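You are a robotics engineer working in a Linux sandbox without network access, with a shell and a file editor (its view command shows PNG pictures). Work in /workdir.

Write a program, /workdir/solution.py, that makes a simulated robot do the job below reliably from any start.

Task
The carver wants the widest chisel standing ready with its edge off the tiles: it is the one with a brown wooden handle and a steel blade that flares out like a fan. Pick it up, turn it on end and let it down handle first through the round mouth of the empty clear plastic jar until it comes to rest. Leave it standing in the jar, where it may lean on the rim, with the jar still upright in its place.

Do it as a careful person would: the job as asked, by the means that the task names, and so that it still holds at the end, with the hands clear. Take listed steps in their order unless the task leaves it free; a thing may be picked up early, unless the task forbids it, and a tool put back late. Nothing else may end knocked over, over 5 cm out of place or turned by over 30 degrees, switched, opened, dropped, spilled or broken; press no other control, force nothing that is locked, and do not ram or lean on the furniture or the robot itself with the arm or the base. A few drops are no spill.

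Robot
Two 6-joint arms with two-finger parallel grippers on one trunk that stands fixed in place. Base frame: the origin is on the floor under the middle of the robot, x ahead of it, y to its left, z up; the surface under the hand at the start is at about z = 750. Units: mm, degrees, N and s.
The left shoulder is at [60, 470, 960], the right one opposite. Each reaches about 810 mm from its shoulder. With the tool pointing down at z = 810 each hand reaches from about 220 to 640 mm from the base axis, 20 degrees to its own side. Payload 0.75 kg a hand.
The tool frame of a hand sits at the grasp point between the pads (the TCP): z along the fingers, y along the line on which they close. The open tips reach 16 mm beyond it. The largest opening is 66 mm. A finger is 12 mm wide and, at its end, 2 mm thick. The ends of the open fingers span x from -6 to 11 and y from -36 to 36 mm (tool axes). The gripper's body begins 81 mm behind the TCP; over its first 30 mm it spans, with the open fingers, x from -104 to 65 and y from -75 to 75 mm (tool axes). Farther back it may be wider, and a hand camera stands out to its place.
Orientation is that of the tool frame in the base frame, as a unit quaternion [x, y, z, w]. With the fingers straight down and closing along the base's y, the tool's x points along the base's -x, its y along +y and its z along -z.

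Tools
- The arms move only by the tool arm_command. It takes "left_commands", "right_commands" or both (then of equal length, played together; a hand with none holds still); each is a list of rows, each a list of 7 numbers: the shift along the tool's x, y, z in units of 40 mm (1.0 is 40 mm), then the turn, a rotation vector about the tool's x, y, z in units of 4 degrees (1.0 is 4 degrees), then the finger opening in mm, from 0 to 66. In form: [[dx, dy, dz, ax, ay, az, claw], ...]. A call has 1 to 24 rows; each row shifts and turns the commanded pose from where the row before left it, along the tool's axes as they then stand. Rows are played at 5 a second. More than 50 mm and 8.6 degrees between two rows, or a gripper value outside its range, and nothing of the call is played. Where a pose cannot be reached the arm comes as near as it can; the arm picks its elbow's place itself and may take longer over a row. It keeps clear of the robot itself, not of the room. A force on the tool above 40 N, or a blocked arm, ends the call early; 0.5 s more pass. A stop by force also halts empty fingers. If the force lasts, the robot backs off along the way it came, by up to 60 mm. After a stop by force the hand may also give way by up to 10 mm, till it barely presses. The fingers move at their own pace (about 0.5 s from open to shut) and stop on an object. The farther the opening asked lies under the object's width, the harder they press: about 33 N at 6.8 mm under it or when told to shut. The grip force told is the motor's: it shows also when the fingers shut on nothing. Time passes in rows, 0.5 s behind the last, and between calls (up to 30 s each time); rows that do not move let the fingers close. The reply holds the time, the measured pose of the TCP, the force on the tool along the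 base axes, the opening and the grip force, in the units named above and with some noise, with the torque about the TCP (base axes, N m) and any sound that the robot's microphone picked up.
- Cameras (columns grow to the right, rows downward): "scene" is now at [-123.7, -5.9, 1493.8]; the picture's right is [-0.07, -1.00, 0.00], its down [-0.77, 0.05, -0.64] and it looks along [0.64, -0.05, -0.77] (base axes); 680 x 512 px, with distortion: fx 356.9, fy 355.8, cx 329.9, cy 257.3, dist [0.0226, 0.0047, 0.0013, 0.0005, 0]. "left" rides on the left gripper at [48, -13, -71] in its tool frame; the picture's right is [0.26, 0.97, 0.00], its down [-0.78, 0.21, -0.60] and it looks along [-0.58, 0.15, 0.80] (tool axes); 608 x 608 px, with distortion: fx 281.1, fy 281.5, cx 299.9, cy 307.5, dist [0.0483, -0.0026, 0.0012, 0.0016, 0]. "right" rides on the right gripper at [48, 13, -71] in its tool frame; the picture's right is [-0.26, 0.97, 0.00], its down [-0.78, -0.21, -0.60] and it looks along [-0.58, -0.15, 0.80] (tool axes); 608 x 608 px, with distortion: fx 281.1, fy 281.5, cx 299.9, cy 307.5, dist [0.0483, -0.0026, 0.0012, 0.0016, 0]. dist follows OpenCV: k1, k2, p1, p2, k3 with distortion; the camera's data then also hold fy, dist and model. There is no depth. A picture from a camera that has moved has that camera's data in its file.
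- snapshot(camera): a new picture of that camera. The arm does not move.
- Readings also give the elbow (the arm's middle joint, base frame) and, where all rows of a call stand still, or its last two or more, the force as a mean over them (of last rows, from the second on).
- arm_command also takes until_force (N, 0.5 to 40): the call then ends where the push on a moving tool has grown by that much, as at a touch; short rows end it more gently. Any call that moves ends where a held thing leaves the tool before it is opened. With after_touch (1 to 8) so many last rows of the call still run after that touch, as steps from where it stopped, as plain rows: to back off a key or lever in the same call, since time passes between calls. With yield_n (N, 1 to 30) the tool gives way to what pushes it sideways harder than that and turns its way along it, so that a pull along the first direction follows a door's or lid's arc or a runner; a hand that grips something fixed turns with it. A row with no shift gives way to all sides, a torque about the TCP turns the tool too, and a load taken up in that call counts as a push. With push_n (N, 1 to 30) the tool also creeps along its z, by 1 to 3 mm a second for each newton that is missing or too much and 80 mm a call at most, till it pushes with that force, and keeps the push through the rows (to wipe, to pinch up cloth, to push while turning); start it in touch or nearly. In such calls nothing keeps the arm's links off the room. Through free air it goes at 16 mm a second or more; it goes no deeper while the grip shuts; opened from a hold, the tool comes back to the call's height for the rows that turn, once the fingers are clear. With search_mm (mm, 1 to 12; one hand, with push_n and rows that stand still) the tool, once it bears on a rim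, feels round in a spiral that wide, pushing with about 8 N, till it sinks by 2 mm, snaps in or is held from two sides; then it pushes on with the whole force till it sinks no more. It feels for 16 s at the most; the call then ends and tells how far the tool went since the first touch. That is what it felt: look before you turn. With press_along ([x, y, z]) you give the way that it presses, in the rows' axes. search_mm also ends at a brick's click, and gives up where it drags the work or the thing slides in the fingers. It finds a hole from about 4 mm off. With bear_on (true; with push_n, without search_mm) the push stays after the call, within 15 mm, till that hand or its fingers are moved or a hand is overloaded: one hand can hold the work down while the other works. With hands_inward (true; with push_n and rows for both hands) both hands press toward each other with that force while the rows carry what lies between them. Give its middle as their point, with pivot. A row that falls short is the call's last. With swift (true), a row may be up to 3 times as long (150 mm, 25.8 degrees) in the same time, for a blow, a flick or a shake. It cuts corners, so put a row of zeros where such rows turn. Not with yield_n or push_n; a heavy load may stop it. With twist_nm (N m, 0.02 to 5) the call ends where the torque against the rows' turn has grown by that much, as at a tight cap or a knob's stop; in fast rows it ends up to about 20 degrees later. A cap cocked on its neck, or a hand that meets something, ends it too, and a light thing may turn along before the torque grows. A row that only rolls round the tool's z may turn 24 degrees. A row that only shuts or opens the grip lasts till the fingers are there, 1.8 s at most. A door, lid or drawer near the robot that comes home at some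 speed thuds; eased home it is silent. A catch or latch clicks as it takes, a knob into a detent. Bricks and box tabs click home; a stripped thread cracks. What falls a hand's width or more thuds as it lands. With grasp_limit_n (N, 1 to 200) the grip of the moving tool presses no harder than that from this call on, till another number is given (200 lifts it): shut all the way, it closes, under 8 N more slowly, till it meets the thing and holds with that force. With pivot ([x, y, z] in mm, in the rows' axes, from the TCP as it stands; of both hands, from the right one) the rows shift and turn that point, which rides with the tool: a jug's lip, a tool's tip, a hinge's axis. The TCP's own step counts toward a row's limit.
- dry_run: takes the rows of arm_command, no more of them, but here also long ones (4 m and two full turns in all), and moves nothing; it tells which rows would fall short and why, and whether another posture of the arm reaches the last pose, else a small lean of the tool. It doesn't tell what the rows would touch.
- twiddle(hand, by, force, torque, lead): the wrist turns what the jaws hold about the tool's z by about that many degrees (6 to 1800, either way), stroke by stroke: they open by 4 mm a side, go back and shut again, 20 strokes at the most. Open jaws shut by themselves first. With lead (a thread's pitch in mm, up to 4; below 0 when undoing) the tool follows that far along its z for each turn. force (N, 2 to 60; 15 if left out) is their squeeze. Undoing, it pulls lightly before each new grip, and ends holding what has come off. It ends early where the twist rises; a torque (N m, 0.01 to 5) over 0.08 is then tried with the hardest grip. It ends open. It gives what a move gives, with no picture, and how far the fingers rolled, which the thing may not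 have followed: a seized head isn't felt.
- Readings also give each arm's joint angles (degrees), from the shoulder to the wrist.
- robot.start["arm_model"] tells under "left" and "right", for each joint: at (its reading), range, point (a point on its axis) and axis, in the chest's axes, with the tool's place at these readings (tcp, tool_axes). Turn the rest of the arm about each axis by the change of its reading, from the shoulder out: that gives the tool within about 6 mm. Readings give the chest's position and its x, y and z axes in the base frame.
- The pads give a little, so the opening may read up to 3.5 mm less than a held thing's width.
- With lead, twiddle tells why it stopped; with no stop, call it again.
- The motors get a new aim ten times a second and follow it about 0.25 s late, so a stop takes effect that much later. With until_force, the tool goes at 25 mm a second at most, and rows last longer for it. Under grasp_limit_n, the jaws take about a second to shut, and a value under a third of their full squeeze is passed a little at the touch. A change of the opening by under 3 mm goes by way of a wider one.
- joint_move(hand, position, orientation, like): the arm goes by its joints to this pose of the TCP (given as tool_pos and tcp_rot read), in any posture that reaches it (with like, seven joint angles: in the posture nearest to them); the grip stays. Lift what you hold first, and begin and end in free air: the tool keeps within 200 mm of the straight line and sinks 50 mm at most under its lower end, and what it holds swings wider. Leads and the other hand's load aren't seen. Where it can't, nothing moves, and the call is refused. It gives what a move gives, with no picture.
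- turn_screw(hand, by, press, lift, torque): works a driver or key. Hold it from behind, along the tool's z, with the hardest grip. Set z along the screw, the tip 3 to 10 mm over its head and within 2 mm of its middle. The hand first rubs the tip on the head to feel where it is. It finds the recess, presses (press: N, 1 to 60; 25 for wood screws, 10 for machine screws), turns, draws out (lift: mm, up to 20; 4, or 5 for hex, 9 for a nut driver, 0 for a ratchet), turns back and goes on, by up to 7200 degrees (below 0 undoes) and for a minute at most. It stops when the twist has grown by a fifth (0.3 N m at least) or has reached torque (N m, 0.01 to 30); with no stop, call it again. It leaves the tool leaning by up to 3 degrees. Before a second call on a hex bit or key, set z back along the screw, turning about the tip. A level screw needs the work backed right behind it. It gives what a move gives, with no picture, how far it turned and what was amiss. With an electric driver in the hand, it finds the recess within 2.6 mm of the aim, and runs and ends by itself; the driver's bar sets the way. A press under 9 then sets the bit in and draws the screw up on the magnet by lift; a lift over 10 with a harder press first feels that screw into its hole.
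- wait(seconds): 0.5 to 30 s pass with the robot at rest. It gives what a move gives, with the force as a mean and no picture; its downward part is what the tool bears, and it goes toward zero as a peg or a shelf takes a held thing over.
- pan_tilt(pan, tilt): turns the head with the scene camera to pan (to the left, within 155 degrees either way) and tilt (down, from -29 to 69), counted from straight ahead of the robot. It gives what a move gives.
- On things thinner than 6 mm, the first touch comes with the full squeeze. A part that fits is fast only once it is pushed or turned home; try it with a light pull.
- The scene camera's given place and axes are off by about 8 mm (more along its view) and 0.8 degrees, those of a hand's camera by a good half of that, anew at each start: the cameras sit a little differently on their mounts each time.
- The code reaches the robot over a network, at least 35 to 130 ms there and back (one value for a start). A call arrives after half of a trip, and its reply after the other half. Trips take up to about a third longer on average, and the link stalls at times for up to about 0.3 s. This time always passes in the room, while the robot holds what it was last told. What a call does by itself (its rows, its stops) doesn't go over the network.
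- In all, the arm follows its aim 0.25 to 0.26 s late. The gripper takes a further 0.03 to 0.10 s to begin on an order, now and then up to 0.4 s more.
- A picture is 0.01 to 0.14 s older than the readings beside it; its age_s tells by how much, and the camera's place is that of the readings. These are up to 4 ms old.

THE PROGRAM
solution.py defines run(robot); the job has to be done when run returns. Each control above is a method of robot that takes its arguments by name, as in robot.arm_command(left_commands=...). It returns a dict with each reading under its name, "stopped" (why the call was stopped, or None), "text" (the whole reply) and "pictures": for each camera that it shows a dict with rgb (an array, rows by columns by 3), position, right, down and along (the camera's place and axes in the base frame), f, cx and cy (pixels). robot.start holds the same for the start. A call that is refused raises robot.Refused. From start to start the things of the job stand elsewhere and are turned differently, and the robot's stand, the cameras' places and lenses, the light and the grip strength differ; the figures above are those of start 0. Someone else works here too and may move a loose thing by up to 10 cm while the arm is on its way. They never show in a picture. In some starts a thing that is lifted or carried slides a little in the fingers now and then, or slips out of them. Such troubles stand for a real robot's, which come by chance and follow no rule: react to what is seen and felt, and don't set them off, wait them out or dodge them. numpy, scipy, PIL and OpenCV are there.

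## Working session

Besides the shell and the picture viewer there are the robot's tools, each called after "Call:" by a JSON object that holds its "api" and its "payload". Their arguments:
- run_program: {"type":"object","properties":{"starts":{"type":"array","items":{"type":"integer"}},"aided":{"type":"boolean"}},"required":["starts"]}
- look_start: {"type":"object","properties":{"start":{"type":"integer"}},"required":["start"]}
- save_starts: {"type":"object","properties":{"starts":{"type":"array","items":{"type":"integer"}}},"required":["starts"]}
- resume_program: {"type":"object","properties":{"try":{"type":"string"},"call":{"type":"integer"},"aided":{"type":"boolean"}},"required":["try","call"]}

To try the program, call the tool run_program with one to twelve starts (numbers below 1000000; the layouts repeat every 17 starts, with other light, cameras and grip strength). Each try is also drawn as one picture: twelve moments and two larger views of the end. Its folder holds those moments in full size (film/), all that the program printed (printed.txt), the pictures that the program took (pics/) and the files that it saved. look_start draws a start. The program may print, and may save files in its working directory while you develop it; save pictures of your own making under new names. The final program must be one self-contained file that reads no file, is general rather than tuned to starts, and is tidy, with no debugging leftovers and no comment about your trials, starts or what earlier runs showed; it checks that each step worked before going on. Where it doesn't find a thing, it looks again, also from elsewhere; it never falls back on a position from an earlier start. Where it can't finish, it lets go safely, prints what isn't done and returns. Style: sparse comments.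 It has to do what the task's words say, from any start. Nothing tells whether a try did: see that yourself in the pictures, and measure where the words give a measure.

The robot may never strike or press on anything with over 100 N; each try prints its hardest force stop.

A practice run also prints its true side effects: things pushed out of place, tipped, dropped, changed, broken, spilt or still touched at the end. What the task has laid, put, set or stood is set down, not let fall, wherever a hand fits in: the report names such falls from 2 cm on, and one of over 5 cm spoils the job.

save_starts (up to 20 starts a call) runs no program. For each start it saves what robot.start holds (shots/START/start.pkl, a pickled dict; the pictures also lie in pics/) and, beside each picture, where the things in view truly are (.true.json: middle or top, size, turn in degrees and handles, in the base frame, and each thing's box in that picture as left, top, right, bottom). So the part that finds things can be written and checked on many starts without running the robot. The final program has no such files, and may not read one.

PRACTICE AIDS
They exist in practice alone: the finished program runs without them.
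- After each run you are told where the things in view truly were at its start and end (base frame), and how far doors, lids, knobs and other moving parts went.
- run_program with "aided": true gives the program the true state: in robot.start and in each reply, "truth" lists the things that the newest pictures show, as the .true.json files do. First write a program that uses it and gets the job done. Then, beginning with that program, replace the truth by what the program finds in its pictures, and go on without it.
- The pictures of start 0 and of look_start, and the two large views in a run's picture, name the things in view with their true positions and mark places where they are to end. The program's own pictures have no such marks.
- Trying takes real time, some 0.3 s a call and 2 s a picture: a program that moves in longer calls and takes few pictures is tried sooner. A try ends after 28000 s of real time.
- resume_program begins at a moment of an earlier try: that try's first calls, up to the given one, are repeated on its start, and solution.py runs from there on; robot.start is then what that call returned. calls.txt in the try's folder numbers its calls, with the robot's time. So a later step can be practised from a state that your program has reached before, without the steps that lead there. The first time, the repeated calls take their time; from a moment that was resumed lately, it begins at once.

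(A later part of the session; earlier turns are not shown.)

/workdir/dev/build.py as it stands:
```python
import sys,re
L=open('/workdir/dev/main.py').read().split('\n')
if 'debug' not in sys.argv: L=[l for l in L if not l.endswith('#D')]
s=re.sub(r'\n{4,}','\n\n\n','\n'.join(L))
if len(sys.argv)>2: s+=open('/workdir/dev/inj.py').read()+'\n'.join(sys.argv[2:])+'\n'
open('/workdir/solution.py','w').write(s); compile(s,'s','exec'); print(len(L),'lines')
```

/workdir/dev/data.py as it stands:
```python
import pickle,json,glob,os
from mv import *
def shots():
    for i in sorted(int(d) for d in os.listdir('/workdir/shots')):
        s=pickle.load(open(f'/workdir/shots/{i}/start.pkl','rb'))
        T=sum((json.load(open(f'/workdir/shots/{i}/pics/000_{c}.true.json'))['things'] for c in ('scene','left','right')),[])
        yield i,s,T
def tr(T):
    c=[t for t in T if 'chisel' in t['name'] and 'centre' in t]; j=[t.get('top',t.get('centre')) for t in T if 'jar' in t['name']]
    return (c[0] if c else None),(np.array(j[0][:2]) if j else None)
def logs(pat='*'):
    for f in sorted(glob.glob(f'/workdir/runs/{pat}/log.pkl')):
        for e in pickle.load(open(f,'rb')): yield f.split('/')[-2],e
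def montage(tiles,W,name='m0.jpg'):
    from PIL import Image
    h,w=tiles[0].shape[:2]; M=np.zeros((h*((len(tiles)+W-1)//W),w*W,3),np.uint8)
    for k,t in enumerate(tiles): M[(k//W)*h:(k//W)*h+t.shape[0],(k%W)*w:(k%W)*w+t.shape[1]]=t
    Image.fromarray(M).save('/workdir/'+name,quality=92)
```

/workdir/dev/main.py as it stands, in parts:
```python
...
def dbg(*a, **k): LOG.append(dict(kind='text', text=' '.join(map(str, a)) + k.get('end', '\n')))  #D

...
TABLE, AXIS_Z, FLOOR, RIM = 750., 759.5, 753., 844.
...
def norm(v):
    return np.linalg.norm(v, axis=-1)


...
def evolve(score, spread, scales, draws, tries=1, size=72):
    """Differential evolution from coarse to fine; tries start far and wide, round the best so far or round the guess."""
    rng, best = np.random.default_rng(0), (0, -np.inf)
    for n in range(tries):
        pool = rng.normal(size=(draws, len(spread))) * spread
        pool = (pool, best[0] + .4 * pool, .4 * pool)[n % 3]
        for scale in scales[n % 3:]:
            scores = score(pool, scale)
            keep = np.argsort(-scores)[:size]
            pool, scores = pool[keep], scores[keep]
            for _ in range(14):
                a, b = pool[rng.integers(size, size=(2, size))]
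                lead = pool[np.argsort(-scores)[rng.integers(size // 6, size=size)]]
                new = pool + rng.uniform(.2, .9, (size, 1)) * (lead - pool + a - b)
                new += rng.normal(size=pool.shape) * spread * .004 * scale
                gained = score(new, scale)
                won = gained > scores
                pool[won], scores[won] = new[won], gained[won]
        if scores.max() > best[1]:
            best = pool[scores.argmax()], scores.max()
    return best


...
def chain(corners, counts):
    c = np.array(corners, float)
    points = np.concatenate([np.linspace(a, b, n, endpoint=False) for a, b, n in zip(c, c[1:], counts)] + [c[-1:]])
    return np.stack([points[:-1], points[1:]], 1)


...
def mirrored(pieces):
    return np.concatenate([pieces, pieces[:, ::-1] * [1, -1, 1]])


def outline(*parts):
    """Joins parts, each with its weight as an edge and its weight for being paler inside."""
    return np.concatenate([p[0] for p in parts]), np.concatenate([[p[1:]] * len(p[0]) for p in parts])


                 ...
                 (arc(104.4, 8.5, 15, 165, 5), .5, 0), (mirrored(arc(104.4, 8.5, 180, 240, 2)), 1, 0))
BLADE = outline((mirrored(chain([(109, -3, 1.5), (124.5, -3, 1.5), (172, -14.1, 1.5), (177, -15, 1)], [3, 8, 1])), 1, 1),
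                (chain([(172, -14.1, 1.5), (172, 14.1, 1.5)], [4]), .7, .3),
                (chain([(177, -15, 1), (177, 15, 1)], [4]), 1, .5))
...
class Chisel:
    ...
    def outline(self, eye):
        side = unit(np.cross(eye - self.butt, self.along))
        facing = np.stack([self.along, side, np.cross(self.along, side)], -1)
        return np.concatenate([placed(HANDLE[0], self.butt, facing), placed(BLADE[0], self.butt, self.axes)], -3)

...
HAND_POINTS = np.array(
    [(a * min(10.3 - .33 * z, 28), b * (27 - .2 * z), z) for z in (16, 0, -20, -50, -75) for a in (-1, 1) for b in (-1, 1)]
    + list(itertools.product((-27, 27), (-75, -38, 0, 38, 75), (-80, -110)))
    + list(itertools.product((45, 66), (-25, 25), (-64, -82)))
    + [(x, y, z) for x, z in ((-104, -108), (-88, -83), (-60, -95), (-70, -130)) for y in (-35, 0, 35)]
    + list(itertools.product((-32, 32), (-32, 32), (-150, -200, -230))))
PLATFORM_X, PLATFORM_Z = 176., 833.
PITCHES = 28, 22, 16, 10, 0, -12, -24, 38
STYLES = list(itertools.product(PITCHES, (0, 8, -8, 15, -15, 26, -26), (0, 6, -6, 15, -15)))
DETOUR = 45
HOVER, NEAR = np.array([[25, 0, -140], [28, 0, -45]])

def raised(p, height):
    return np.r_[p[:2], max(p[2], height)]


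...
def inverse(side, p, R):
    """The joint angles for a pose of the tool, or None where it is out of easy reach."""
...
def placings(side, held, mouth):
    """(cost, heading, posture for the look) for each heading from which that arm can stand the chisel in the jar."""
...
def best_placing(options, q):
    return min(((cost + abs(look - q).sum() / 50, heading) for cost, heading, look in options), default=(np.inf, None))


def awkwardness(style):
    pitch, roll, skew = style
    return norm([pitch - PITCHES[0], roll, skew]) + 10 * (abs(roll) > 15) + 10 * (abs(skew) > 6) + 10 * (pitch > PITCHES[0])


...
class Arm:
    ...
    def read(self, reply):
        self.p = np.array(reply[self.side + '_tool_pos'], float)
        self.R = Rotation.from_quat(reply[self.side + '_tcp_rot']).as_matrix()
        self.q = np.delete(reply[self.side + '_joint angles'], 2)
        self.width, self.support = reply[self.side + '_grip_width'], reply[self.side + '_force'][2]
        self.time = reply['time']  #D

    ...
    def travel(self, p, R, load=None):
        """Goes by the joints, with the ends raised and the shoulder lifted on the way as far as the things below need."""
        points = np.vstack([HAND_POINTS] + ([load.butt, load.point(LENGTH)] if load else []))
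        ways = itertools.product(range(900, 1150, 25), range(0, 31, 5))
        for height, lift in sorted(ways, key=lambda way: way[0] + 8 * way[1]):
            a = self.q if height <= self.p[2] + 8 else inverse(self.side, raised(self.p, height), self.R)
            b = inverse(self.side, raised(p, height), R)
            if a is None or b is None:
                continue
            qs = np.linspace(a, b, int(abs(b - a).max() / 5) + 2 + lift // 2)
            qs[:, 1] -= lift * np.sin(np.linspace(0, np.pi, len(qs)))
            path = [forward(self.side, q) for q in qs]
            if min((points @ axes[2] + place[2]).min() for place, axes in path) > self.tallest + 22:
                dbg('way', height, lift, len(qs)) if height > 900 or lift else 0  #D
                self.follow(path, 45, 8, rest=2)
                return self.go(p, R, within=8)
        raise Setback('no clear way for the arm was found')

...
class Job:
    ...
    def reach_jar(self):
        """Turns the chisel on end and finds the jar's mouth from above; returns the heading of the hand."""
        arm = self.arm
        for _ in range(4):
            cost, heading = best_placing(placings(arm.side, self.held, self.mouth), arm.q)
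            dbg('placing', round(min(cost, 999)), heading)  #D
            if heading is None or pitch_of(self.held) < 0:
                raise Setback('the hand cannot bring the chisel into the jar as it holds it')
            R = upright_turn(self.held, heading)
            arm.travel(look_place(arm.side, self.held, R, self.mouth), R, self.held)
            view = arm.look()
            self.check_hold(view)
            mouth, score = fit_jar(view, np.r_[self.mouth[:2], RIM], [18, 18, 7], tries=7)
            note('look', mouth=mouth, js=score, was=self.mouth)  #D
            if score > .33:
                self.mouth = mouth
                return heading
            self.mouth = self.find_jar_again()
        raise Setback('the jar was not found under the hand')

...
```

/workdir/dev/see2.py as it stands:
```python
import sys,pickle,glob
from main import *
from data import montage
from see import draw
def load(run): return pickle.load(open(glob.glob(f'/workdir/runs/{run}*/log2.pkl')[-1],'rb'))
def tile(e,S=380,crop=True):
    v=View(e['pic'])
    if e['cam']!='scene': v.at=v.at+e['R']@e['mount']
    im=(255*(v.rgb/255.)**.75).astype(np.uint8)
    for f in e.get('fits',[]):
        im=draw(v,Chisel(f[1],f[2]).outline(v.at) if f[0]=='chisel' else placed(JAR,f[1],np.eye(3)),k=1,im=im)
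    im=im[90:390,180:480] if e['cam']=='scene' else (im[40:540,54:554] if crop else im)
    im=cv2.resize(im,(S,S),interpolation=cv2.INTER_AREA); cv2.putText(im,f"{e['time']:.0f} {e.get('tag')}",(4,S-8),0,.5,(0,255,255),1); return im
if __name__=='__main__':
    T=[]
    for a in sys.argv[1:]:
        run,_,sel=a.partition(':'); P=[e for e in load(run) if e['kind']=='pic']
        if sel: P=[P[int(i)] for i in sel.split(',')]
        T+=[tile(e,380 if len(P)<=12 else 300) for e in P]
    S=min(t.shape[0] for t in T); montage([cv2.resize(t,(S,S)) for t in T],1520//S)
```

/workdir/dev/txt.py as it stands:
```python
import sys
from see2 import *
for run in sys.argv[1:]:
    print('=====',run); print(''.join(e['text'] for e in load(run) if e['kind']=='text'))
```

```bash
cd /workdir/dev; python txt.py 018_start411; python txt.py 018_start407 | tail -14; python txt.py 018_start404 | grep -E "look|line|survey|recheck"; python see2.py 018_start411:0,1,3,4,5,6,7,8,9,10,11,12
```

```text
===== 018_start411
[10] survey chisel s=0.59 grip=[300.9 124.6 758.9] yaw=-120 like=1.18 mouth=[447.9  42.9 842.8] js=0.69
plan 6 left (28, 0, 0) True
[28] hover chisel s=0.84 grip=[-24.7  13.7 164.9] pitch=26 skew=-4.3 like=1.42 mount=[-7.   2.4  1.5]
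[28] recheck mouth=[ 646.8 -353.9  845.1] js=0.41 drift=[-4.9 15.3  0. ]
plan 0 left (28, 0, 0) True
[45] track chisel s=0.83 grip=[-28.7  -0.3  79.7] pitch=28 skew=-0.0 at=[294.  141.3 755.7]
[51] track chisel s=0.88 grip=[-30.9  -0.6  37.5] pitch=28 skew=0.1 at=[293.4 139.6 758.2]
   go 5 [-1.  -1.5  0.8]
[62] track chisel s=0.55 grip=[ 5.2 -0.7  5. ] pitch=26 skew=-0.6 at=[292.8 137.6 756.6]
13.1/-0 12.7/4 12.0/5 9.5/5 8.3/6 5.9/4 3.9/7 3.9/12 3.9/16 touch 3.9 8.2 [ 1.1 -2.2]
[74] track chisel s=0.60 grip=[-4.5  2.5  2.5] pitch=24 skew=-1.3 at=[295.1 139.6 755.3]
5.8/8 5.8/10 touch 5.8 3.9 [-1.4 -6.2]
[79] track chisel s=0.58 grip=[-5.   1.5  4.4] pitch=22 skew=-1.5 at=[295.8 141.4 753.9]
7.2/8 7.2/12 7.2/16 touch 7.2 4.4 [-3.5 -1.4]
[86] track chisel s=0.53 grip=[-0.5 -1.7  2.3] pitch=22 skew=-1.0 at=[295.3 141.8 754. ]
[93] hold held s=0.40 grip=[ 5.6  2.  -1.5] pitch=27 skew=0.2 near=0.2 far=0.4 w=17.0
placing 5 -90
way 900 10 26
[116] hold held s=0.43 grip=[ 2.8  0.8 -3.1] pitch=24 skew=0.4 near=0.36 far=0.43 w=16.9
[116] look mouth=[423.   41.7 843.5] js=0.55 was=[443.   58.3 842.8]
[128] hold held s=0.40 grip=[ 3.   0.8 -3.2] pitch=24 skew=0.3 near=0.4 far=0.4 w=16.9
[128] line mouth=[422.3  41.8 841.1] js=0.66 off=1.25
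[139] hold held s=0.38 grip=[ 3.2  0.8 -3.2] pitch=24 skew=0.4 near=0.38 far=0.39 w=16.9
[139] line mouth=[423.9  41.4 842.2] js=0.55 off=3.45
[148] hold held s=0.39 grip=[ 3.1  0.7 -3.4] pitch=24 skew=0.4 near=0.39 far=0.4 w=16.9
17.9/6 15.9/5 11.7/5 8.9/5 5.9/6 4.0/6 3.9/7 4.0/10 touch 4.0 4.1 [-0.2 -0. ]
[163] hold held s=0.33 grip=[ 1.6  0.5 -4.3] pitch=25 skew=0.1 near=0.33 far=0.37 w=16.9
[178] stands mouth=[422.8  40.  843.2] js=1.1 chisel s=0.49 grip=[420.6  36.1 849.6] yaw=53 tilt=4.68
way 1025 0 19
[189] end

way 900 5 21
[84] hold held s=0.37 grip=[-3.1 -0.3 -4.4] pitch=35 skew=0.3 near=0.23 far=0.37 w=16.9
[84] look mouth=[481.4 -67.8 846.7] js=0.6 was=[480.3 -56.1 839.4]
[104] hold held s=0.36 grip=[-3.  -0.3 -4.5] pitch=34 skew=0.3 near=0.36 far=0.39 w=16.9
[104] line mouth=[480.1 -66.2 843.2] js=0.45 off=4.49
   go 5 [ 0.4  1.2 -2.4]
[116] hold held s=0.39 grip=[-3.1 -0.2 -4.2] pitch=35 skew=0.3 near=0.39 far=0.41 w=16.9
[116] line mouth=[479.8 -67.7 839.2] js=0.38 off=0.86
[125] hold held s=0.40 grip=[-3.2 -0.2 -4.1] pitch=34 skew=0.3 near=0.4 far=0.43 w=16.9
17.2/4 14.6/4 11.3/5 8.2/4 7.7/6 8.1/7 8.0/10 touch 8.0 3.3 [ 1. -1.]
[138] hold held s=0.38 grip=[-3.  -0.2 -4.1] pitch=34 skew=0.3 near=0.38 far=0.38 w=16.9
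[155] stands mouth=[477.8 -68.2 844.4] js=0.9 chisel s=0.54 grip=[476.5 -69.6 850.5] yaw=-44 tilt=1.05
[169] end

[10] survey chisel s=0.70 grip=[449.2 -21.4 758.2] yaw=-88 like=1.36 mouth=[ 430.7 -223.6  843.9] js=0.73
[26] recheck mouth=[ 430.2 -223.6  843.6] js=0.74 drift=[-0.1 19.2  0. ]
[119] look mouth=[ 413.6 -221.4  829.6] js=0.38 was=[ 430.1 -204.4  843.6]
[130] line mouth=[ 415.4 -222.1  828.7] js=0.42 off=3.46
[140] line mouth=[ 416.9 -222.5  828.4] js=0.36 off=4.53
```

View /workdir/m0.jpg

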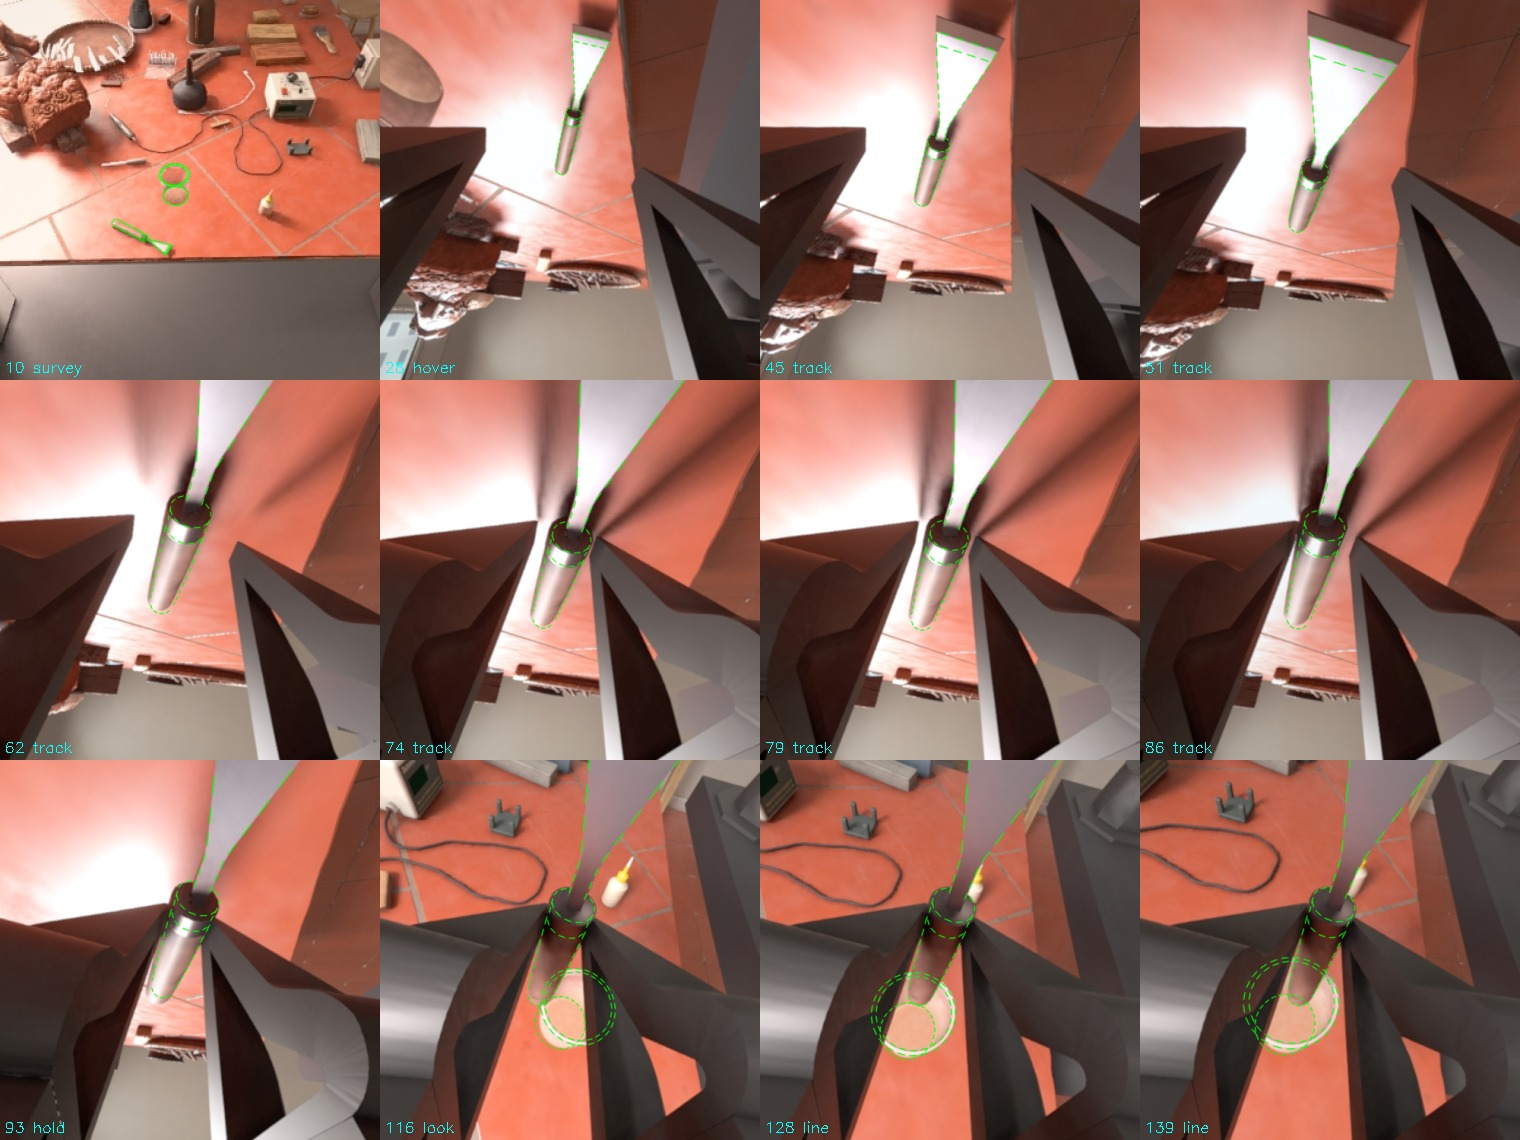

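```bash
cd /workdir/dev; cp main.py main_v5.py; python build.py; cd ..; awk 'length>120{print FILENAME": "FNR": "length}' solution.py; python -m pyflakes solution.py 2>&1 | head; grep -n -E "dbg|LOG|note\(|truth|pickle|open\(|#" solution.py; sed -n 1,22p solution.py; tail -32 solution.py; python - <<'E'
import ast,collections
src=open('/workdir/solution.py').read(); t=ast.parse(src)
names=collections.Counter(n.id for n in ast.walk(t) if isinstance(n,ast.Name) and isinstance(n.ctx,ast.Load))
attrs=collections.Counter(n.attr for n in ast.walk(t) if isinstance(n,ast.Attribute) and isinstance(n.ctx,ast.Load))
for n in ast.walk(t):
    if isinstance(n,(ast.FunctionDef,ast.ClassDef)) and not names[n.name] and not attrs[n.name]: print('unused def',n.name)
    if isinstance(n,ast.Name) and isinstance(n.ctx,ast.Store) and not names[n.id] and n.id!='_': print('unused name',n.id,n.lineno)
    if isinstance(n,ast.Attribute) and isinstance(n.ctx,ast.Store) and not attrs[n.attr]: print('unused attr',n.attr)
for f in ast.walk(t):
    if isinstance(f,ast.FunctionDef):
        ld={n.id for n in ast.walk(f) if isinstance(n,ast.Name) and isinstance(n.ctx,ast.Load)}
        for n in ast.walk(f):
            if isinstance(n,ast.Name) and isinstance(n.ctx,ast.Store) and n.id not in ld and n.id!='_': print('local',f.name,n.id)
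        for a in f.args.args:
            if a.arg not in ld and a.arg!='self': print('arg',f.name,a.arg)
E
```

```text
921 lines
solution.py: 111: 121
solution.py: 164: 121
solution.py: 342: 123
solution.py: 473: 124
solution.py: 588: 122
python3.13: No module named pyflakes
51:# ---- Pictures ----
133:# ---- Outlines of the chisel, the jar and the fingers ----
337:# ---- Kinematics and planning ----
523:# ---- Motion ----
641:# ---- The job ----
701:                drift += .8 * shift  # A camera that misplaces the chisel misplaces the jar alike.
"""Stand the fan-bladed chisel, handle down, in the clear jar. Units: mm, degrees, N."""
import contextlib
import itertools

import cv2
import numpy as np
from scipy.spatial.transform import Rotation

X, Y, UP = np.eye(3)
TABLE, AXIS_Z, FLOOR, RIM = 750., 759.5, 753., 844.
LENGTH, GRIP_AT = 177., 97.
TIP = np.array([2.6, 0, 16])
OPEN = 66
SIDES = {'left': -1, 'right': 1}


class Setback(Exception):
    """A step did not work out; the job is taken up again from a fresh look."""


def turn(vector):
    return Rotation.from_rotvec(vector, degrees=True).as_matrix()
            self.stand_in_jar()
        finally:
            self.mind_chisel(not self.arm.holding)
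        return self.sees_it_standing()

    def mind_chisel(self, may_stand):
        """While the chisel may be standing in the jar, the arms travel higher."""
        self.may_stand = may_stand
        for arm in self.arms.values():
            arm.tallest = FLOOR + LENGTH if may_stand else RIM

    def recover(self):
        for _ in range(3):
            try:
                return self.lay_down() if self.arm.holding else self.let_go()
            except Setback as setback:
                print('Setback:', setback)


def run(robot):
    job = Job(robot)
    for _ in range(8):
        try:
            if job.attempt():
                print('The chisel stands in the jar.')
                with contextlib.suppress(Setback):
                    job.arm.park()
                return
        except Setback as setback:
            print('Setback:', setback)
            job.recover()
    print('Not done: the chisel is not standing in the jar.')
unused def run
unused def __init__
unused def __init__
unused def __init__
unused def __init__
local reach_jar cost
```

```bash
cd /workdir/dev; cat inj.py; cat > t43.py <<'E'
from see2 import *
L=load('018_start10332'); m=[e for e in L if e['kind']=='move'][-1]; r=m['r']; side=m['side']
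p=np.array(r[side+'_tool_pos']); R=Rotation.from_quat(r[side+'_tcp_rot']).as_matrix(); q=np.delete(r[side+'_joint angles'],2)
print(side,p,R[:,2],q)
for h in range(900,1150,25): print(h,inverse(side,raised(p,h),R), (HAND_POINTS@R[2]+max(h,p[2])).min())
E
python t43.py
```

```text
# ---- practice only: fault injection ----
INJ = None
def _drop(arm):
    dbg('INJECT drop')
    arm.robot.arm_command(**{arm.side + '_commands': [[0, 0, 0, 0, 0, 0, 45]] * 4 + [[0, 0, 0, 0, 0, 0, 0]] * 3})
def _once(name):
    global INJ
    if INJ == name:
        INJ = None; print('inject', name); return True
def _wrap(cls, name, before=None, after=None):
    f = getattr(cls, name)
    def g(self, *a, **k):
        if before: before(self, *a, **k)
        r = f(self, *a, **k)
        return after(self, r, *a, **k) if after else r
    setattr(cls, name, g)
def _init(self, r, robot):
    global INJ
    T = robot.start['truth']; T = T if isinstance(T, list) else T['things']
    c = [t['centre'] for t in T if 'chisel' in t['name'] and 'centre' in t]
    i = min(range(17), key=lambda i: norm(np.subtract(CENTRES[i], c[0][:2]))) if c else 14
    INJ = PLAN.get(i)
_wrap(Job, '__init__', after=_init)
def _pick(self, r, style):
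    if _once('drop_lift'): _drop(self.arm)
    if _once('jar_far'): self.mouth = self.mouth + about_z(ANG)[:, 0] * 100
_wrap(Job, 'pick', after=_pick)
def _survey(self, r):
    if _once('chisel_far'): self.chisel = lying(self.chisel.point(88.5) + about_z(ANG)[:, 0] * 100, angle(self.chisel.along[1], self.chisel.along[0]) + 25)
    return r
_wrap(Job, 'survey', after=_survey)
def _hover(self, r):
    if _once('regrasp'): return r[0], False
    if _once('chisel_late'): self.chisel = Chisel(self.chisel.point(45), self.chisel.axes, self.chisel.score)
    return r
_wrap(Job, 'hover', after=_hover)
def _reach(self, r):
    if _once('drop_look'): _drop(self.arm)
    if _once('jar_late'): self.mouth = self.mouth + about_z(ANG)[:, 0] * 60
    if _once('lay_late'): raise Setback('injected')
    return r
_wrap(Job, 'reach_jar', after=_reach)
def _line(self, r, h):
    if _once('drop_jar'): _drop(self.arm)
    return r
_wrap(Job, 'line_up', after=_line)
_play = Arm.play
def _p(self, rows):
    if self.holding and len(rows) > 9 and self.p[2] > 880 and _once('drop_travel'):
        _play(self, rows[:len(rows) // 2]); _drop(self); rows = rows[len(rows) // 2:]
    _play(self, rows)
Arm.play = _p
CENTRES = [(356,253),(372,331),(253,47),(290,134),(318,-112),(379,10),(377,176),(402,121),(303,300),(371,88),(263,64),(249,86),(317,145),(450,-6),(238,287),(348,-61),(419,27)]
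right [ 392.  -151.   962.6] [ 0.3 -0.8 -0.5] [ 60.6  48.7  52.6 -49.6 119.3 -59.3]
900 [ 60.6  48.7  52.6 -49.6 119.2 -59.2] 918.5641782923173
925 [ 60.6  48.7  52.6 -49.6 119.2 -59.2] 918.5641782923173
950 [ 60.6  48.7  52.6 -49.6 119.2 -59.2] 918.5641782923173
975 None 930.9641782923172
1000 None 955.9641782923172
1025 None 980.9641782923172
1050 None 1005.9641782923172
1075 None 1030.9641782923172
1100 None 1055.9641782923172
1125 None 1080.9641782923172
```

```bash
cd /workdir/dev; python - <<'E'
s=open('main.py').read()
def rep(a,b):
    global s
    assert s.count(a)==1,(a,s.count(a)); s=s.replace(a,b)
rep('''"""Differential evolution from coarse to fine; tries start far and wide, round the best so far or round the guess."""''',
    '''"""Differential evolution, coarse to fine; tries start far and wide, round the best so far or round the guess."""''')
rep('''BLADE = outline((mirrored(chain([(109, -3, 1.5), (124.5, -3, 1.5), (172, -14.1, 1.5), (177, -15, 1)], [3, 8, 1])), 1, 1),
''','''FLANK = chain([(109, -3, 1.5), (124.5, -3, 1.5), (172, -14.1, 1.5), (177, -15, 1)], [3, 8, 1])
BLADE = outline((mirrored(FLANK), 1, 1),
''')
rep('''    [(a * min(10.3 - .33 * z, 28), b * (27 - .2 * z), z) for z in (16, 0, -20, -50, -75) for a in (-1, 1) for b in (-1, 1)]
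''','''    [(a * min(10.3 - .33 * z, 28), b * (27 - .2 * z), z)
     for z in (16, 0, -20, -50, -75) for a in (-1, 1) for b in (-1, 1)]
''')
rep('''    return norm([pitch - PITCHES[0], roll, skew]) + 10 * (abs(roll) > 15) + 10 * (abs(skew) > 6) + 10 * (pitch > PITCHES[0])
''','''    return norm([pitch - PITCHES[0], roll, skew]) + 10 * sum([abs(roll) > 15, abs(skew) > 6, pitch > PITCHES[0]])
''')
rep('''"""Goes by the joints, with the ends raised and the shoulder lifted on the way as far as the things below need."""''',
    '''"""Goes by the joints, with the ends raised and the shoulder lifted as far as the things below need."""''')
rep('''            cost, heading = best_placing(placings(arm.side, self.held, self.mouth), arm.q)
            dbg('placing', round(min(cost, 999)), heading)  #D
''','''            _, heading = best_placing(placings(arm.side, self.held, self.mouth), arm.q)
            dbg('placing', round(min(_, 999)), heading)  #D
''')
rep('''TABLE, AXIS_Z, FLOOR, RIM = 750., 759.5, 753., 844.
LENGTH, GRIP_AT = 177., 97.
TIP = np.array([2.6, 0, 16])
''','''TABLE, AXIS_Z, FLOOR, RIM = 750., 759.5, 753., 844.  # heights: tiles, lying chisel's axis, jar's floor and rim
LENGTH, GRIP_AT = 177., 97.  # along the chisel, from its butt
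TIP = np.array([2.6, 0, 16])  # between the fingertips, in the tool's frame
''')
rep('''STYLES = list(itertools.product(PITCHES, (0, 8, -8, 15, -15, 26, -26), (0, 6, -6, 15, -15)))
DETOUR = 45
''','''STYLES = list(itertools.product(PITCHES, (0, 8, -8, 15, -15, 26, -26), (0, 6, -6, 15, -15)))  # pitch, roll, skew
DETOUR = 45  # the cost of laying the chisel down and taking it anew
''')
rep("PLATFORM_X, PLATFORM_Z = 176., 833.\n","PLATFORM_X, PLATFORM_Z = 176., 833.  # the front edge of the deck that carries the arms\n")
open('main.py','w').write(s)
E
python build.py; awk 'length>120{print FNR": "length}' ../solution.py; python build.py debug
```

```text
923 lines
965 lines
```

Call:
{"api": "run_program", "payload": {"starts": [50001,50002,50003,50004,50005,50006,50007,50008,50009,50010,50011,50012]}}

```text
start 50001: the program ran to its end; ended at 171 s after 75 calls; force stops 0; side effects: none; picture: runs/019_start50001/film.png
truly, at the start (base frame, mm): extra wide flat chisel middle [318.0, -112.0, 759.0], turned 179.0 degrees; plastic jar middle [430.0, -349.0, 797.0], turned -90.0 degrees; marking scriber middle [556.0, 163.0, 759.0], turned 98.0 degrees; glue bottle middle [370.0, -599.0, 799.0], turned -90.0 degrees; handpiece cord middle [659.0, -179.0, 753.0]; handpiece rest middle [610.0, -400.0, 765.0], turned -90.0 degrees; rotary handpiece middle [726.0, 181.0, 763.0], turned 126.0 degrees
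truly, at the end (base frame, mm): extra wide flat chisel middle [436.0, -362.0, 843.0], turned -110.0 degrees; plastic jar top [431.0, -348.0, 753.0], turned -90.0 degrees; glue bottle middle [370.0, -599.0, 799.0], turned -90.0 degrees; plastic jar middle [431.0, -348.0, 797.0], turned -90.0 degrees; handpiece rest middle [610.0, -400.0, 765.0], turned -90.0 degrees
truly, parts that move: power switch turns from -14 (shut) to 14 (open) degrees: -14 at the start, -14 to -14 on the way, -14 at the end; speed dial turns from 0 (shut) to 270 (open) degrees: 0 at the start, 0 to 0 on the way, 0 at the end
The chisel stands in the jar.

start 50002: the program ran to its end; ended at 184 s after 80 calls; force stops 0; side effects: none; picture: runs/019_start50002/film.png
truly, at the start (base frame, mm): extra wide flat chisel middle [379.0, 10.0, 759.0], turned 12.0 degrees; plastic jar top [377.0, -100.0, 753.0], turned -90.0 degrees; plastic jar middle [377.0, -100.0, 797.0], turned -90.0 degrees; glue bottle middle [317.0, -350.0, 799.0], turned -90.0 degrees; marking scriber middle [606.0, 213.0, 759.0], turned 98.0 degrees; handpiece rest middle [660.0, -350.0, 765.0], turned -90.0 degrees; handpiece cord middle [709.0, -129.0, 753.0]
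truly, at the end (base frame, mm): extra wide flat chisel middle [377.0, -100.0, 843.0], turned -71.0 degrees; plastic jar top [377.0, -100.0, 753.0], turned -90.0 degrees; glue bottle middle [317.0, -350.0, 799.0], turned -90.0 degrees
truly, parts that move: collet ring turns from 0 (shut) to 60 (open) degrees: -0 at the start, -0 to -0 on the way, -0 at the end
The chisel stands in the jar.

start 50003: the program ran to its end; ended at 170 s after 69 calls; force stops 0; side effects: none; picture: runs/019_start50003/film.png
truly, at the start (base frame, mm): extra wide flat chisel middle [377.0, 177.0, 759.0], turned 92.0 degrees; plastic jar top [380.0, -149.0, 753.0], turned -90.0 degrees; plastic jar middle [380.0, -149.0, 797.0], turned -90.0 degrees; marking scriber middle [506.0, 213.0, 759.0], turned 98.0 degrees; glue bottle middle [320.0, -399.0, 799.0], turned -90.0 degrees; handpiece cord middle [609.0, -129.0, 753.0]; handpiece rest middle [560.0, -350.0, 765.0], turned -90.0 degrees; pale stick offcut middle [686.0, -108.0, 756.0], turned -68.0 degrees; rotary handpiece middle [676.0, 231.0, 763.0], turned 126.0 degrees
truly, at the end (base frame, mm): extra wide flat chisel middle [382.0, -147.0, 843.0], turned -56.0 degrees; plastic jar top [380.0, -149.0, 753.0], turned -90.0 degrees; glue bottle middle [320.0, -399.0, 799.0], turned -90.0 degrees; large whetstone middle [580.0, -580.0, 764.0], turned -10.0 degrees; whetstone soaking trough middle [560.0, -675.0, 777.0], turned 0.0 degrees; handpiece rest middle [560.0, -350.0, 765.0], turned -90.0 degrees
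truly, parts that move: collet ring turns from 0 (shut) to 60 (open) degrees: -0 at the start, -0 to -0 on the way, -0 at the end; power switch turns from -14 (shut) to 14 (open) degrees: -14 at the start, -14 to -14 on the way, -14 at the end; direction switch slides from 0 (shut) to 16 (open) mm: 0 at the start, 0 to 0 on the way, 0 at the end
The chisel stands in the jar.

start 50004: the program ran to its end; ended at 179 s after 71 calls; force stops 0; side effects: none; picture: runs/019_start50004/film.png
truly, at the start (base frame, mm): extra wide flat chisel middle [402.0, 121.0, 759.0], turned -168.0 degrees; plastic jar top [416.0, -100.0, 753.0], turned -90.0 degrees; plastic jar middle [416.0, -100.0, 797.0], turned -90.0 degrees; glue bottle middle [356.0, -350.0, 799.0], turned -90.0 degrees; handpiece cord middle [709.0, -129.0, 753.0]
truly, at the end (base frame, mm): extra wide flat chisel middle [413.0, -101.0, 843.0], turned -57.0 degrees; plastic jar top [417.0, -102.0, 753.0], turned -89.0 degrees; glue bottle middle [356.0, -350.0, 799.0], turned -90.0 degrees
truly, parts that move: collet ring turns from 0 (shut) to 60 (open) degrees: -0 at the start, -0 to -0 on the way, -0 at the end
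The chisel stands in the jar.

start 50005: the program ran to its end; ended at 177 s after 72 calls; force stops 0; side effects: none; picture: runs/019_start50005/film.png
truly, at the start (base frame, mm): extra wide flat chisel middle [303.0, 300.0, 759.0], turned 144.0 degrees; plastic jar top [380.0, 117.0, 753.0], turned -90.0 degrees; plastic jar middle [380.0, 117.0, 797.0], turned -90.0 degrees; glue bottle middle [320.0, -133.0, 799.0], turned -90.0 degrees; marking scriber middle [506.0, 263.0, 759.0], turned 98.0 degrees; handpiece cord middle [609.0, -79.0, 753.0]; rotary handpiece middle [676.0, 281.0, 763.0], turned 126.0 degrees; rough prop block middle [689.0, 486.0, 772.0], turned -149.0 degrees; collet ring middle [676.0, 281.0, 763.0], turned to -0.0 degrees (shut 0.0, open 60.0)
truly, at the end (base frame, mm): extra wide flat chisel middle [378.0, 93.0, 841.0], turned -80.0 degrees; plastic jar top [380.0, 116.0, 753.0], turned -89.0 degrees; whetstone soaking trough middle [560.0, -625.0, 777.0], turned 0.0 degrees; large whetstone middle [580.0, -530.0, 764.0], turned -10.0 degrees
truly, parts that move: collet ring turns from 0 (shut) to 60 (open) degrees: -0 at the start, -0 to -0 on the way, -0 at the end
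The chisel stands in the jar.

start 50006: the program ran to its end; ended at 168 s after 70 calls; force stops 0; side effects: none; picture: runs/019_start50006/film.png
truly, at the start (base frame, mm): extra wide flat chisel middle [371.0, 88.0, 759.0], turned 63.0 degrees; plastic jar top [336.0, -100.0, 753.0], turned -90.0 degrees; plastic jar middle [336.0, -100.0, 797.0], turned -90.0 degrees; glue bottle middle [276.0, -350.0, 799.0], turned -90.0 degrees; marking scriber middle [506.0, 213.0, 759.0], turned 98.0 degrees; handpiece cord middle [609.0, -129.0, 753.0]; handpiece rest middle [560.0, -350.0, 765.0], turned -90.0 degrees; pale stick offcut middle [686.0, -108.0, 756.0], turned -68.0 degrees; power switch middle [737.0, -316.0, 842.0], turned to -14.0 degrees (shut -14.0, open 14.0); direction switch middle [736.0, -368.0, 845.0], slid to 0.0 (shut 0.0, open 16.0); rotary handpiece middle [676.0, 231.0, 763.0], turned 126.0 degrees; collet ring middle [676.0, 231.0, 763.0], turned to -0.0 degrees (shut 0.0, open 60.0)
truly, at the end (base frame, mm): extra wide flat chisel middle [334.0, -104.0, 843.0], turned -79.0 degrees; plastic jar top [336.0, -100.0, 753.0], turned -90.0 degrees; glue bottle middle [276.0, -350.0, 799.0], turned -90.0 degrees; large whetstone middle [580.0, -580.0, 764.0], turned -10.0 degrees; whetstone soaking trough middle [560.0, -675.0, 777.0], turned 0.0 degrees; handpiece rest middle [560.0, -350.0, 765.0], turned -90.0 degrees
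truly, parts that move: power switch turns from -14 (shut) to 14 (open) degrees: -14 at the start, -14 to -14 on the way, -14 at the end; direction switch slides from 0 (shut) to 16 (open) mm: 0 at the start, 0 to 0 on the way, 0 at the end; collet ring turns from 0 (shut) to 60 (open) degrees: -0 at the start, -0 to -0 on the way, -0 at the end
The chisel stands in the jar.

start 50007: the program ran to its end; ended at 293 s after 121 calls; force stops 0; side effects: none; picture: runs/019_start50007/film.png
truly, at the start (base frame, mm): extra wide flat chisel middle [263.0, 64.0, 759.0], turned 100.0 degrees; plastic jar top [430.0, -176.0, 753.0], turned -90.0 degrees; plastic jar middle [430.0, -176.0, 797.0], turned -90.0 degrees; glue bottle middle [370.0, -426.0, 799.0], turned -90.0 degrees; handpiece rest middle [610.0, -350.0, 765.0], turned -90.0 degrees; handpiece cord middle [659.0, -129.0, 753.0]; marking scriber middle [556.0, 213.0, 759.0], turned 98.0 degrees; power switch middle [787.0, -316.0, 842.0], turned to -14.0 degrees (shut -14.0, open 14.0)
truly, at the end (base frame, mm): extra wide flat chisel middle [432.0, -176.0, 843.0], turned -74.0 degrees; plastic jar top [430.0, -176.0, 753.0], turned -90.0 degrees; plastic jar middle [430.0, -176.0, 797.0], turned -90.0 degrees; handpiece rest middle [610.0, -350.0, 765.0], turned -90.0 degrees; handpiece cord middle [659.0, -129.0, 753.0]; glue bottle middle [370.0, -426.0, 799.0], turned -90.0 degrees; power switch middle [787.0, -316.0, 842.0], turned to -14.0 degrees (shut -14.0, open 14.0); pale stick offcut middle [736.0, -108.0, 756.0], turned -68.0 degrees; motor control box middle [830.0, -350.0, 794.0], turned -90.0 degrees
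truly, parts that move: power switch turns from -14 (shut) to 14 (open) degrees: -14 at the start, -14 to -14 on the way, -14 at the end; collet ring turns from 0 (shut) to 60 (open) degrees: -0 at the start, -0 to -0 on the way, -0 at the end; direction switch slides from 0 (shut) to 16 (open) mm: 0 at the start, 0 to 0 on the way, 0 at the end; speed dial turns from 0 (shut) to 270 (open) degrees: 0 at the start, 0 to 0 on the way, 0 at the end
The chisel stands in the jar.

start 50008: the program ran to its end; ended at 180 s after 80 calls; force stops 0; side effects: none; picture: runs/019_start50008/film.png
truly, at the start (base frame, mm): extra wide flat chisel middle [249.0, 86.0, 759.0], turned -82.0 degrees; plastic jar top [380.0, -37.0, 753.0], turned -90.0 degrees; plastic jar middle [380.0, -37.0, 797.0], turned -90.0 degrees; glue bottle middle [320.0, -287.0, 799.0], turned -90.0 degrees; handpiece cord middle [609.0, -129.0, 753.0]; marking scriber middle [506.0, 213.0, 759.0], turned 98.0 degrees; pale stick offcut middle [686.0, -108.0, 756.0], turned -68.0 degrees; handpiece rest middle [560.0, -350.0, 765.0], turned -90.0 degrees
truly, at the end (base frame, mm): extra wide flat chisel middle [377.0, -35.0, 843.0], turned -133.0 degrees; glue bottle middle [320.0, -287.0, 799.0], turned -90.0 degrees; large whetstone middle [580.0, -580.0, 764.0], turned -10.0 degrees; whetstone soaking trough middle [560.0, -675.0, 777.0], turned 0.0 degrees; handpiece rest middle [560.0, -350.0, 765.0], turned -90.0 degrees
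truly, parts that move: collet ring turns from 0 (shut) to 60 (open) degrees: -0 at the start, -0 to -0 on the way, -0 at the end; power switch turns from -14 (shut) to 14 (open) degrees: -14 at the start, -14 to -14 on the way, -14 at the end
The chisel stands in the jar.

start 50009: the program ran to its end; ended at 162 s after 71 calls; force stops 0; side effects: none; picture: runs/019_start50009/film.png
truly, at the start (base frame, mm): extra wide flat chisel middle [317.0, 145.0, 759.0], turned 129.0 degrees; plastic jar top [380.0, -116.0, 753.0], turned -90.0 degrees; plastic jar middle [380.0, -116.0, 797.0], turned -90.0 degrees; marking scriber middle [506.0, 163.0, 759.0], turned 98.0 degrees; glue bottle middle [320.0, -366.0, 799.0], turned -90.0 degrees; handpiece cord middle [609.0, -179.0, 753.0]; rotary handpiece middle [676.0, 181.0, 763.0], turned 126.0 degrees; collet ring middle [676.0, 181.0, 763.0], turned to -0.0 degrees (shut 0.0, open 60.0); pale stick offcut middle [686.0, -158.0, 756.0], turned -68.0 degrees
truly, at the end (base frame, mm): extra wide flat chisel middle [373.0, -139.0, 841.0], turned -97.0 degrees; plastic jar top [380.0, -116.0, 753.0], turned -90.0 degrees; glue bottle middle [320.0, -366.0, 799.0], turned -90.0 degrees; handpiece rest middle [560.0, -400.0, 765.0], turned -90.0 degrees; large whetstone middle [580.0, -630.0, 764.0], turned -10.0 degrees; whetstone soaking trough middle [560.0, -725.0, 777.0], turned 0.0 degrees
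truly, parts that move: collet ring turns from 0 (shut) to 60 (open) degrees: -0 at the start, -0 to -0 on the way, -0 at the end; power switch turns from -14 (shut) to 14 (open) degrees: -14 at the start, -14 to -14 on the way, -14 at the end
The chisel stands in the jar.

start 50010: the program ran to its end; ended at 174 s after 77 calls; force stops 0; side effects: none; picture: runs/019_start50010/film.png
truly, at the start (base frame, mm): extra wide flat chisel middle [450.0, -6.0, 759.0], turned -87.0 degrees; plastic jar top [430.0, -216.0, 753.0], turned -90.0 degrees; plastic jar middle [430.0, -216.0, 797.0], turned -90.0 degrees; handpiece rest middle [610.0, -350.0, 765.0], turned -90.0 degrees; glue bottle middle [370.0, -466.0, 799.0], turned -90.0 degrees; marking scriber middle [556.0, 213.0, 759.0], turned 98.0 degrees; handpiece cord middle [659.0, -129.0, 753.0]; power switch middle [787.0, -316.0, 842.0], turned to -14.0 degrees (shut -14.0, open 14.0); direction switch middle [786.0, -368.0, 845.0], slid to 0.0 (shut 0.0, open 16.0); large whetstone middle [630.0, -580.0, 764.0], turned -10.0 degrees; pale stick offcut middle [736.0, -108.0, 756.0], turned -68.0 degrees; speed dial middle [849.0, -350.0, 853.0], turned to 0.0 degrees (shut 0.0, open 270.0); motor control box middle [830.0, -350.0, 794.0], turned -90.0 degrees
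truly, at the end (base frame, mm): extra wide flat chisel middle [432.0, -212.0, 843.0], turned -180.0 degrees; plastic jar top [430.0, -216.0, 753.0], turned -90.0 degrees; glue bottle middle [370.0, -466.0, 799.0], turned -90.0 degrees; plastic jar middle [430.0, -216.0, 797.0], turned -90.0 degrees; large whetstone middle [630.0, -580.0, 764.0], turned -10.0 degrees; whetstone soaking trough middle [610.0, -675.0, 777.0], turned 0.0 degrees
truly, parts that move: power switch turns from -14 (shut) to 14 (open) degrees: -14 at the start, -14 to -14 on the way, -14 at the end; direction switch slides from 0 (shut) to 16 (open) mm: 0 at the start, 0 to 0 on the way, 0 at the end; speed dial turns from 0 (shut) to 270 (open) degrees: 0 at the start, 0 to 0 on the way, 0 at the end; collet ring turns from 0 (shut) to 60 (open) degrees: -0 at the start, -0 to -0 on the way, -0 at the end
The chisel stands in the jar.

start 50011: the program ran to its end; ended at 174 s after 68 calls; force stops 0; side effects: none; picture: runs/019_start50011/film.png
truly, at the start (base frame, mm): extra wide flat chisel middle [238.0, 287.0, 759.0], turned -110.0 degrees; glue bottle middle [320.0, -101.0, 799.0], turned -90.0 degrees; plastic jar middle [380.0, 149.0, 797.0], turned -90.0 degrees; marking scriber middle [506.0, 263.0, 759.0], turned 98.0 degrees; handpiece cord middle [609.0, -79.0, 753.0]; rough prop block middle [689.0, 486.0, 772.0], turned -149.0 degrees; rough prop block middle [659.0, 649.0, 772.0], turned -143.0 degrees; pale stick offcut middle [686.0, -58.0, 756.0], turned -68.0 degrees
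truly, at the end (base frame, mm): extra wide flat chisel middle [382.0, 155.0, 843.0], turned -58.0 degrees; plastic jar top [380.0, 149.0, 753.0], turned -90.0 degrees; whetstone soaking trough middle [560.0, -625.0, 777.0], turned 0.0 degrees; large whetstone middle [580.0, -530.0, 764.0], turned -10.0 degrees
truly, parts that move: collet ring turns from 0 (shut) to 60 (open) degrees: -0 at the start, -0 to -0 on the way, -0 at the end
The chisel stands in the jar.

start 50012: the program ran to its end; ended at 202 s after 81 calls; force stops 0; side effects: none; picture: runs/019_start50012/film.png
truly, at the start (base frame, mm): extra wide flat chisel middle [348.0, -61.0, 759.0], turned 171.0 degrees; plastic jar top [430.0, -337.0, 753.0], turned -90.0 degrees; plastic jar middle [430.0, -337.0, 797.0], turned -90.0 degrees; glue bottle middle [370.0, -587.0, 799.0], turned -90.0 degrees; handpiece rest middle [610.0, -400.0, 765.0], turned -90.0 degrees; marking scriber middle [556.0, 163.0, 759.0], turned 98.0 degrees; large whetstone middle [630.0, -630.0, 764.0], turned -10.0 degrees; handpiece cord middle [659.0, -179.0, 753.0]
truly, at the end (base frame, mm): extra wide flat chisel middle [428.0, -339.0, 843.0], turned -117.0 degrees; glue bottle middle [370.0, -587.0, 799.0], turned -90.0 degrees; plastic jar middle [431.0, -337.0, 797.0], turned -90.0 degrees; handpiece rest middle [610.0, -400.0, 765.0], turned -90.0 degrees
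truly, parts that move: power switch turns from -14 (shut) to 14 (open) degrees: -14 at the start, -14 to -14 on the way, -14 at the end; speed dial turns from 0 (shut) to 270 (open) degrees: 0 at the start, 0 to 0 on the way, 0 at the end
The chisel stands in the jar.
```

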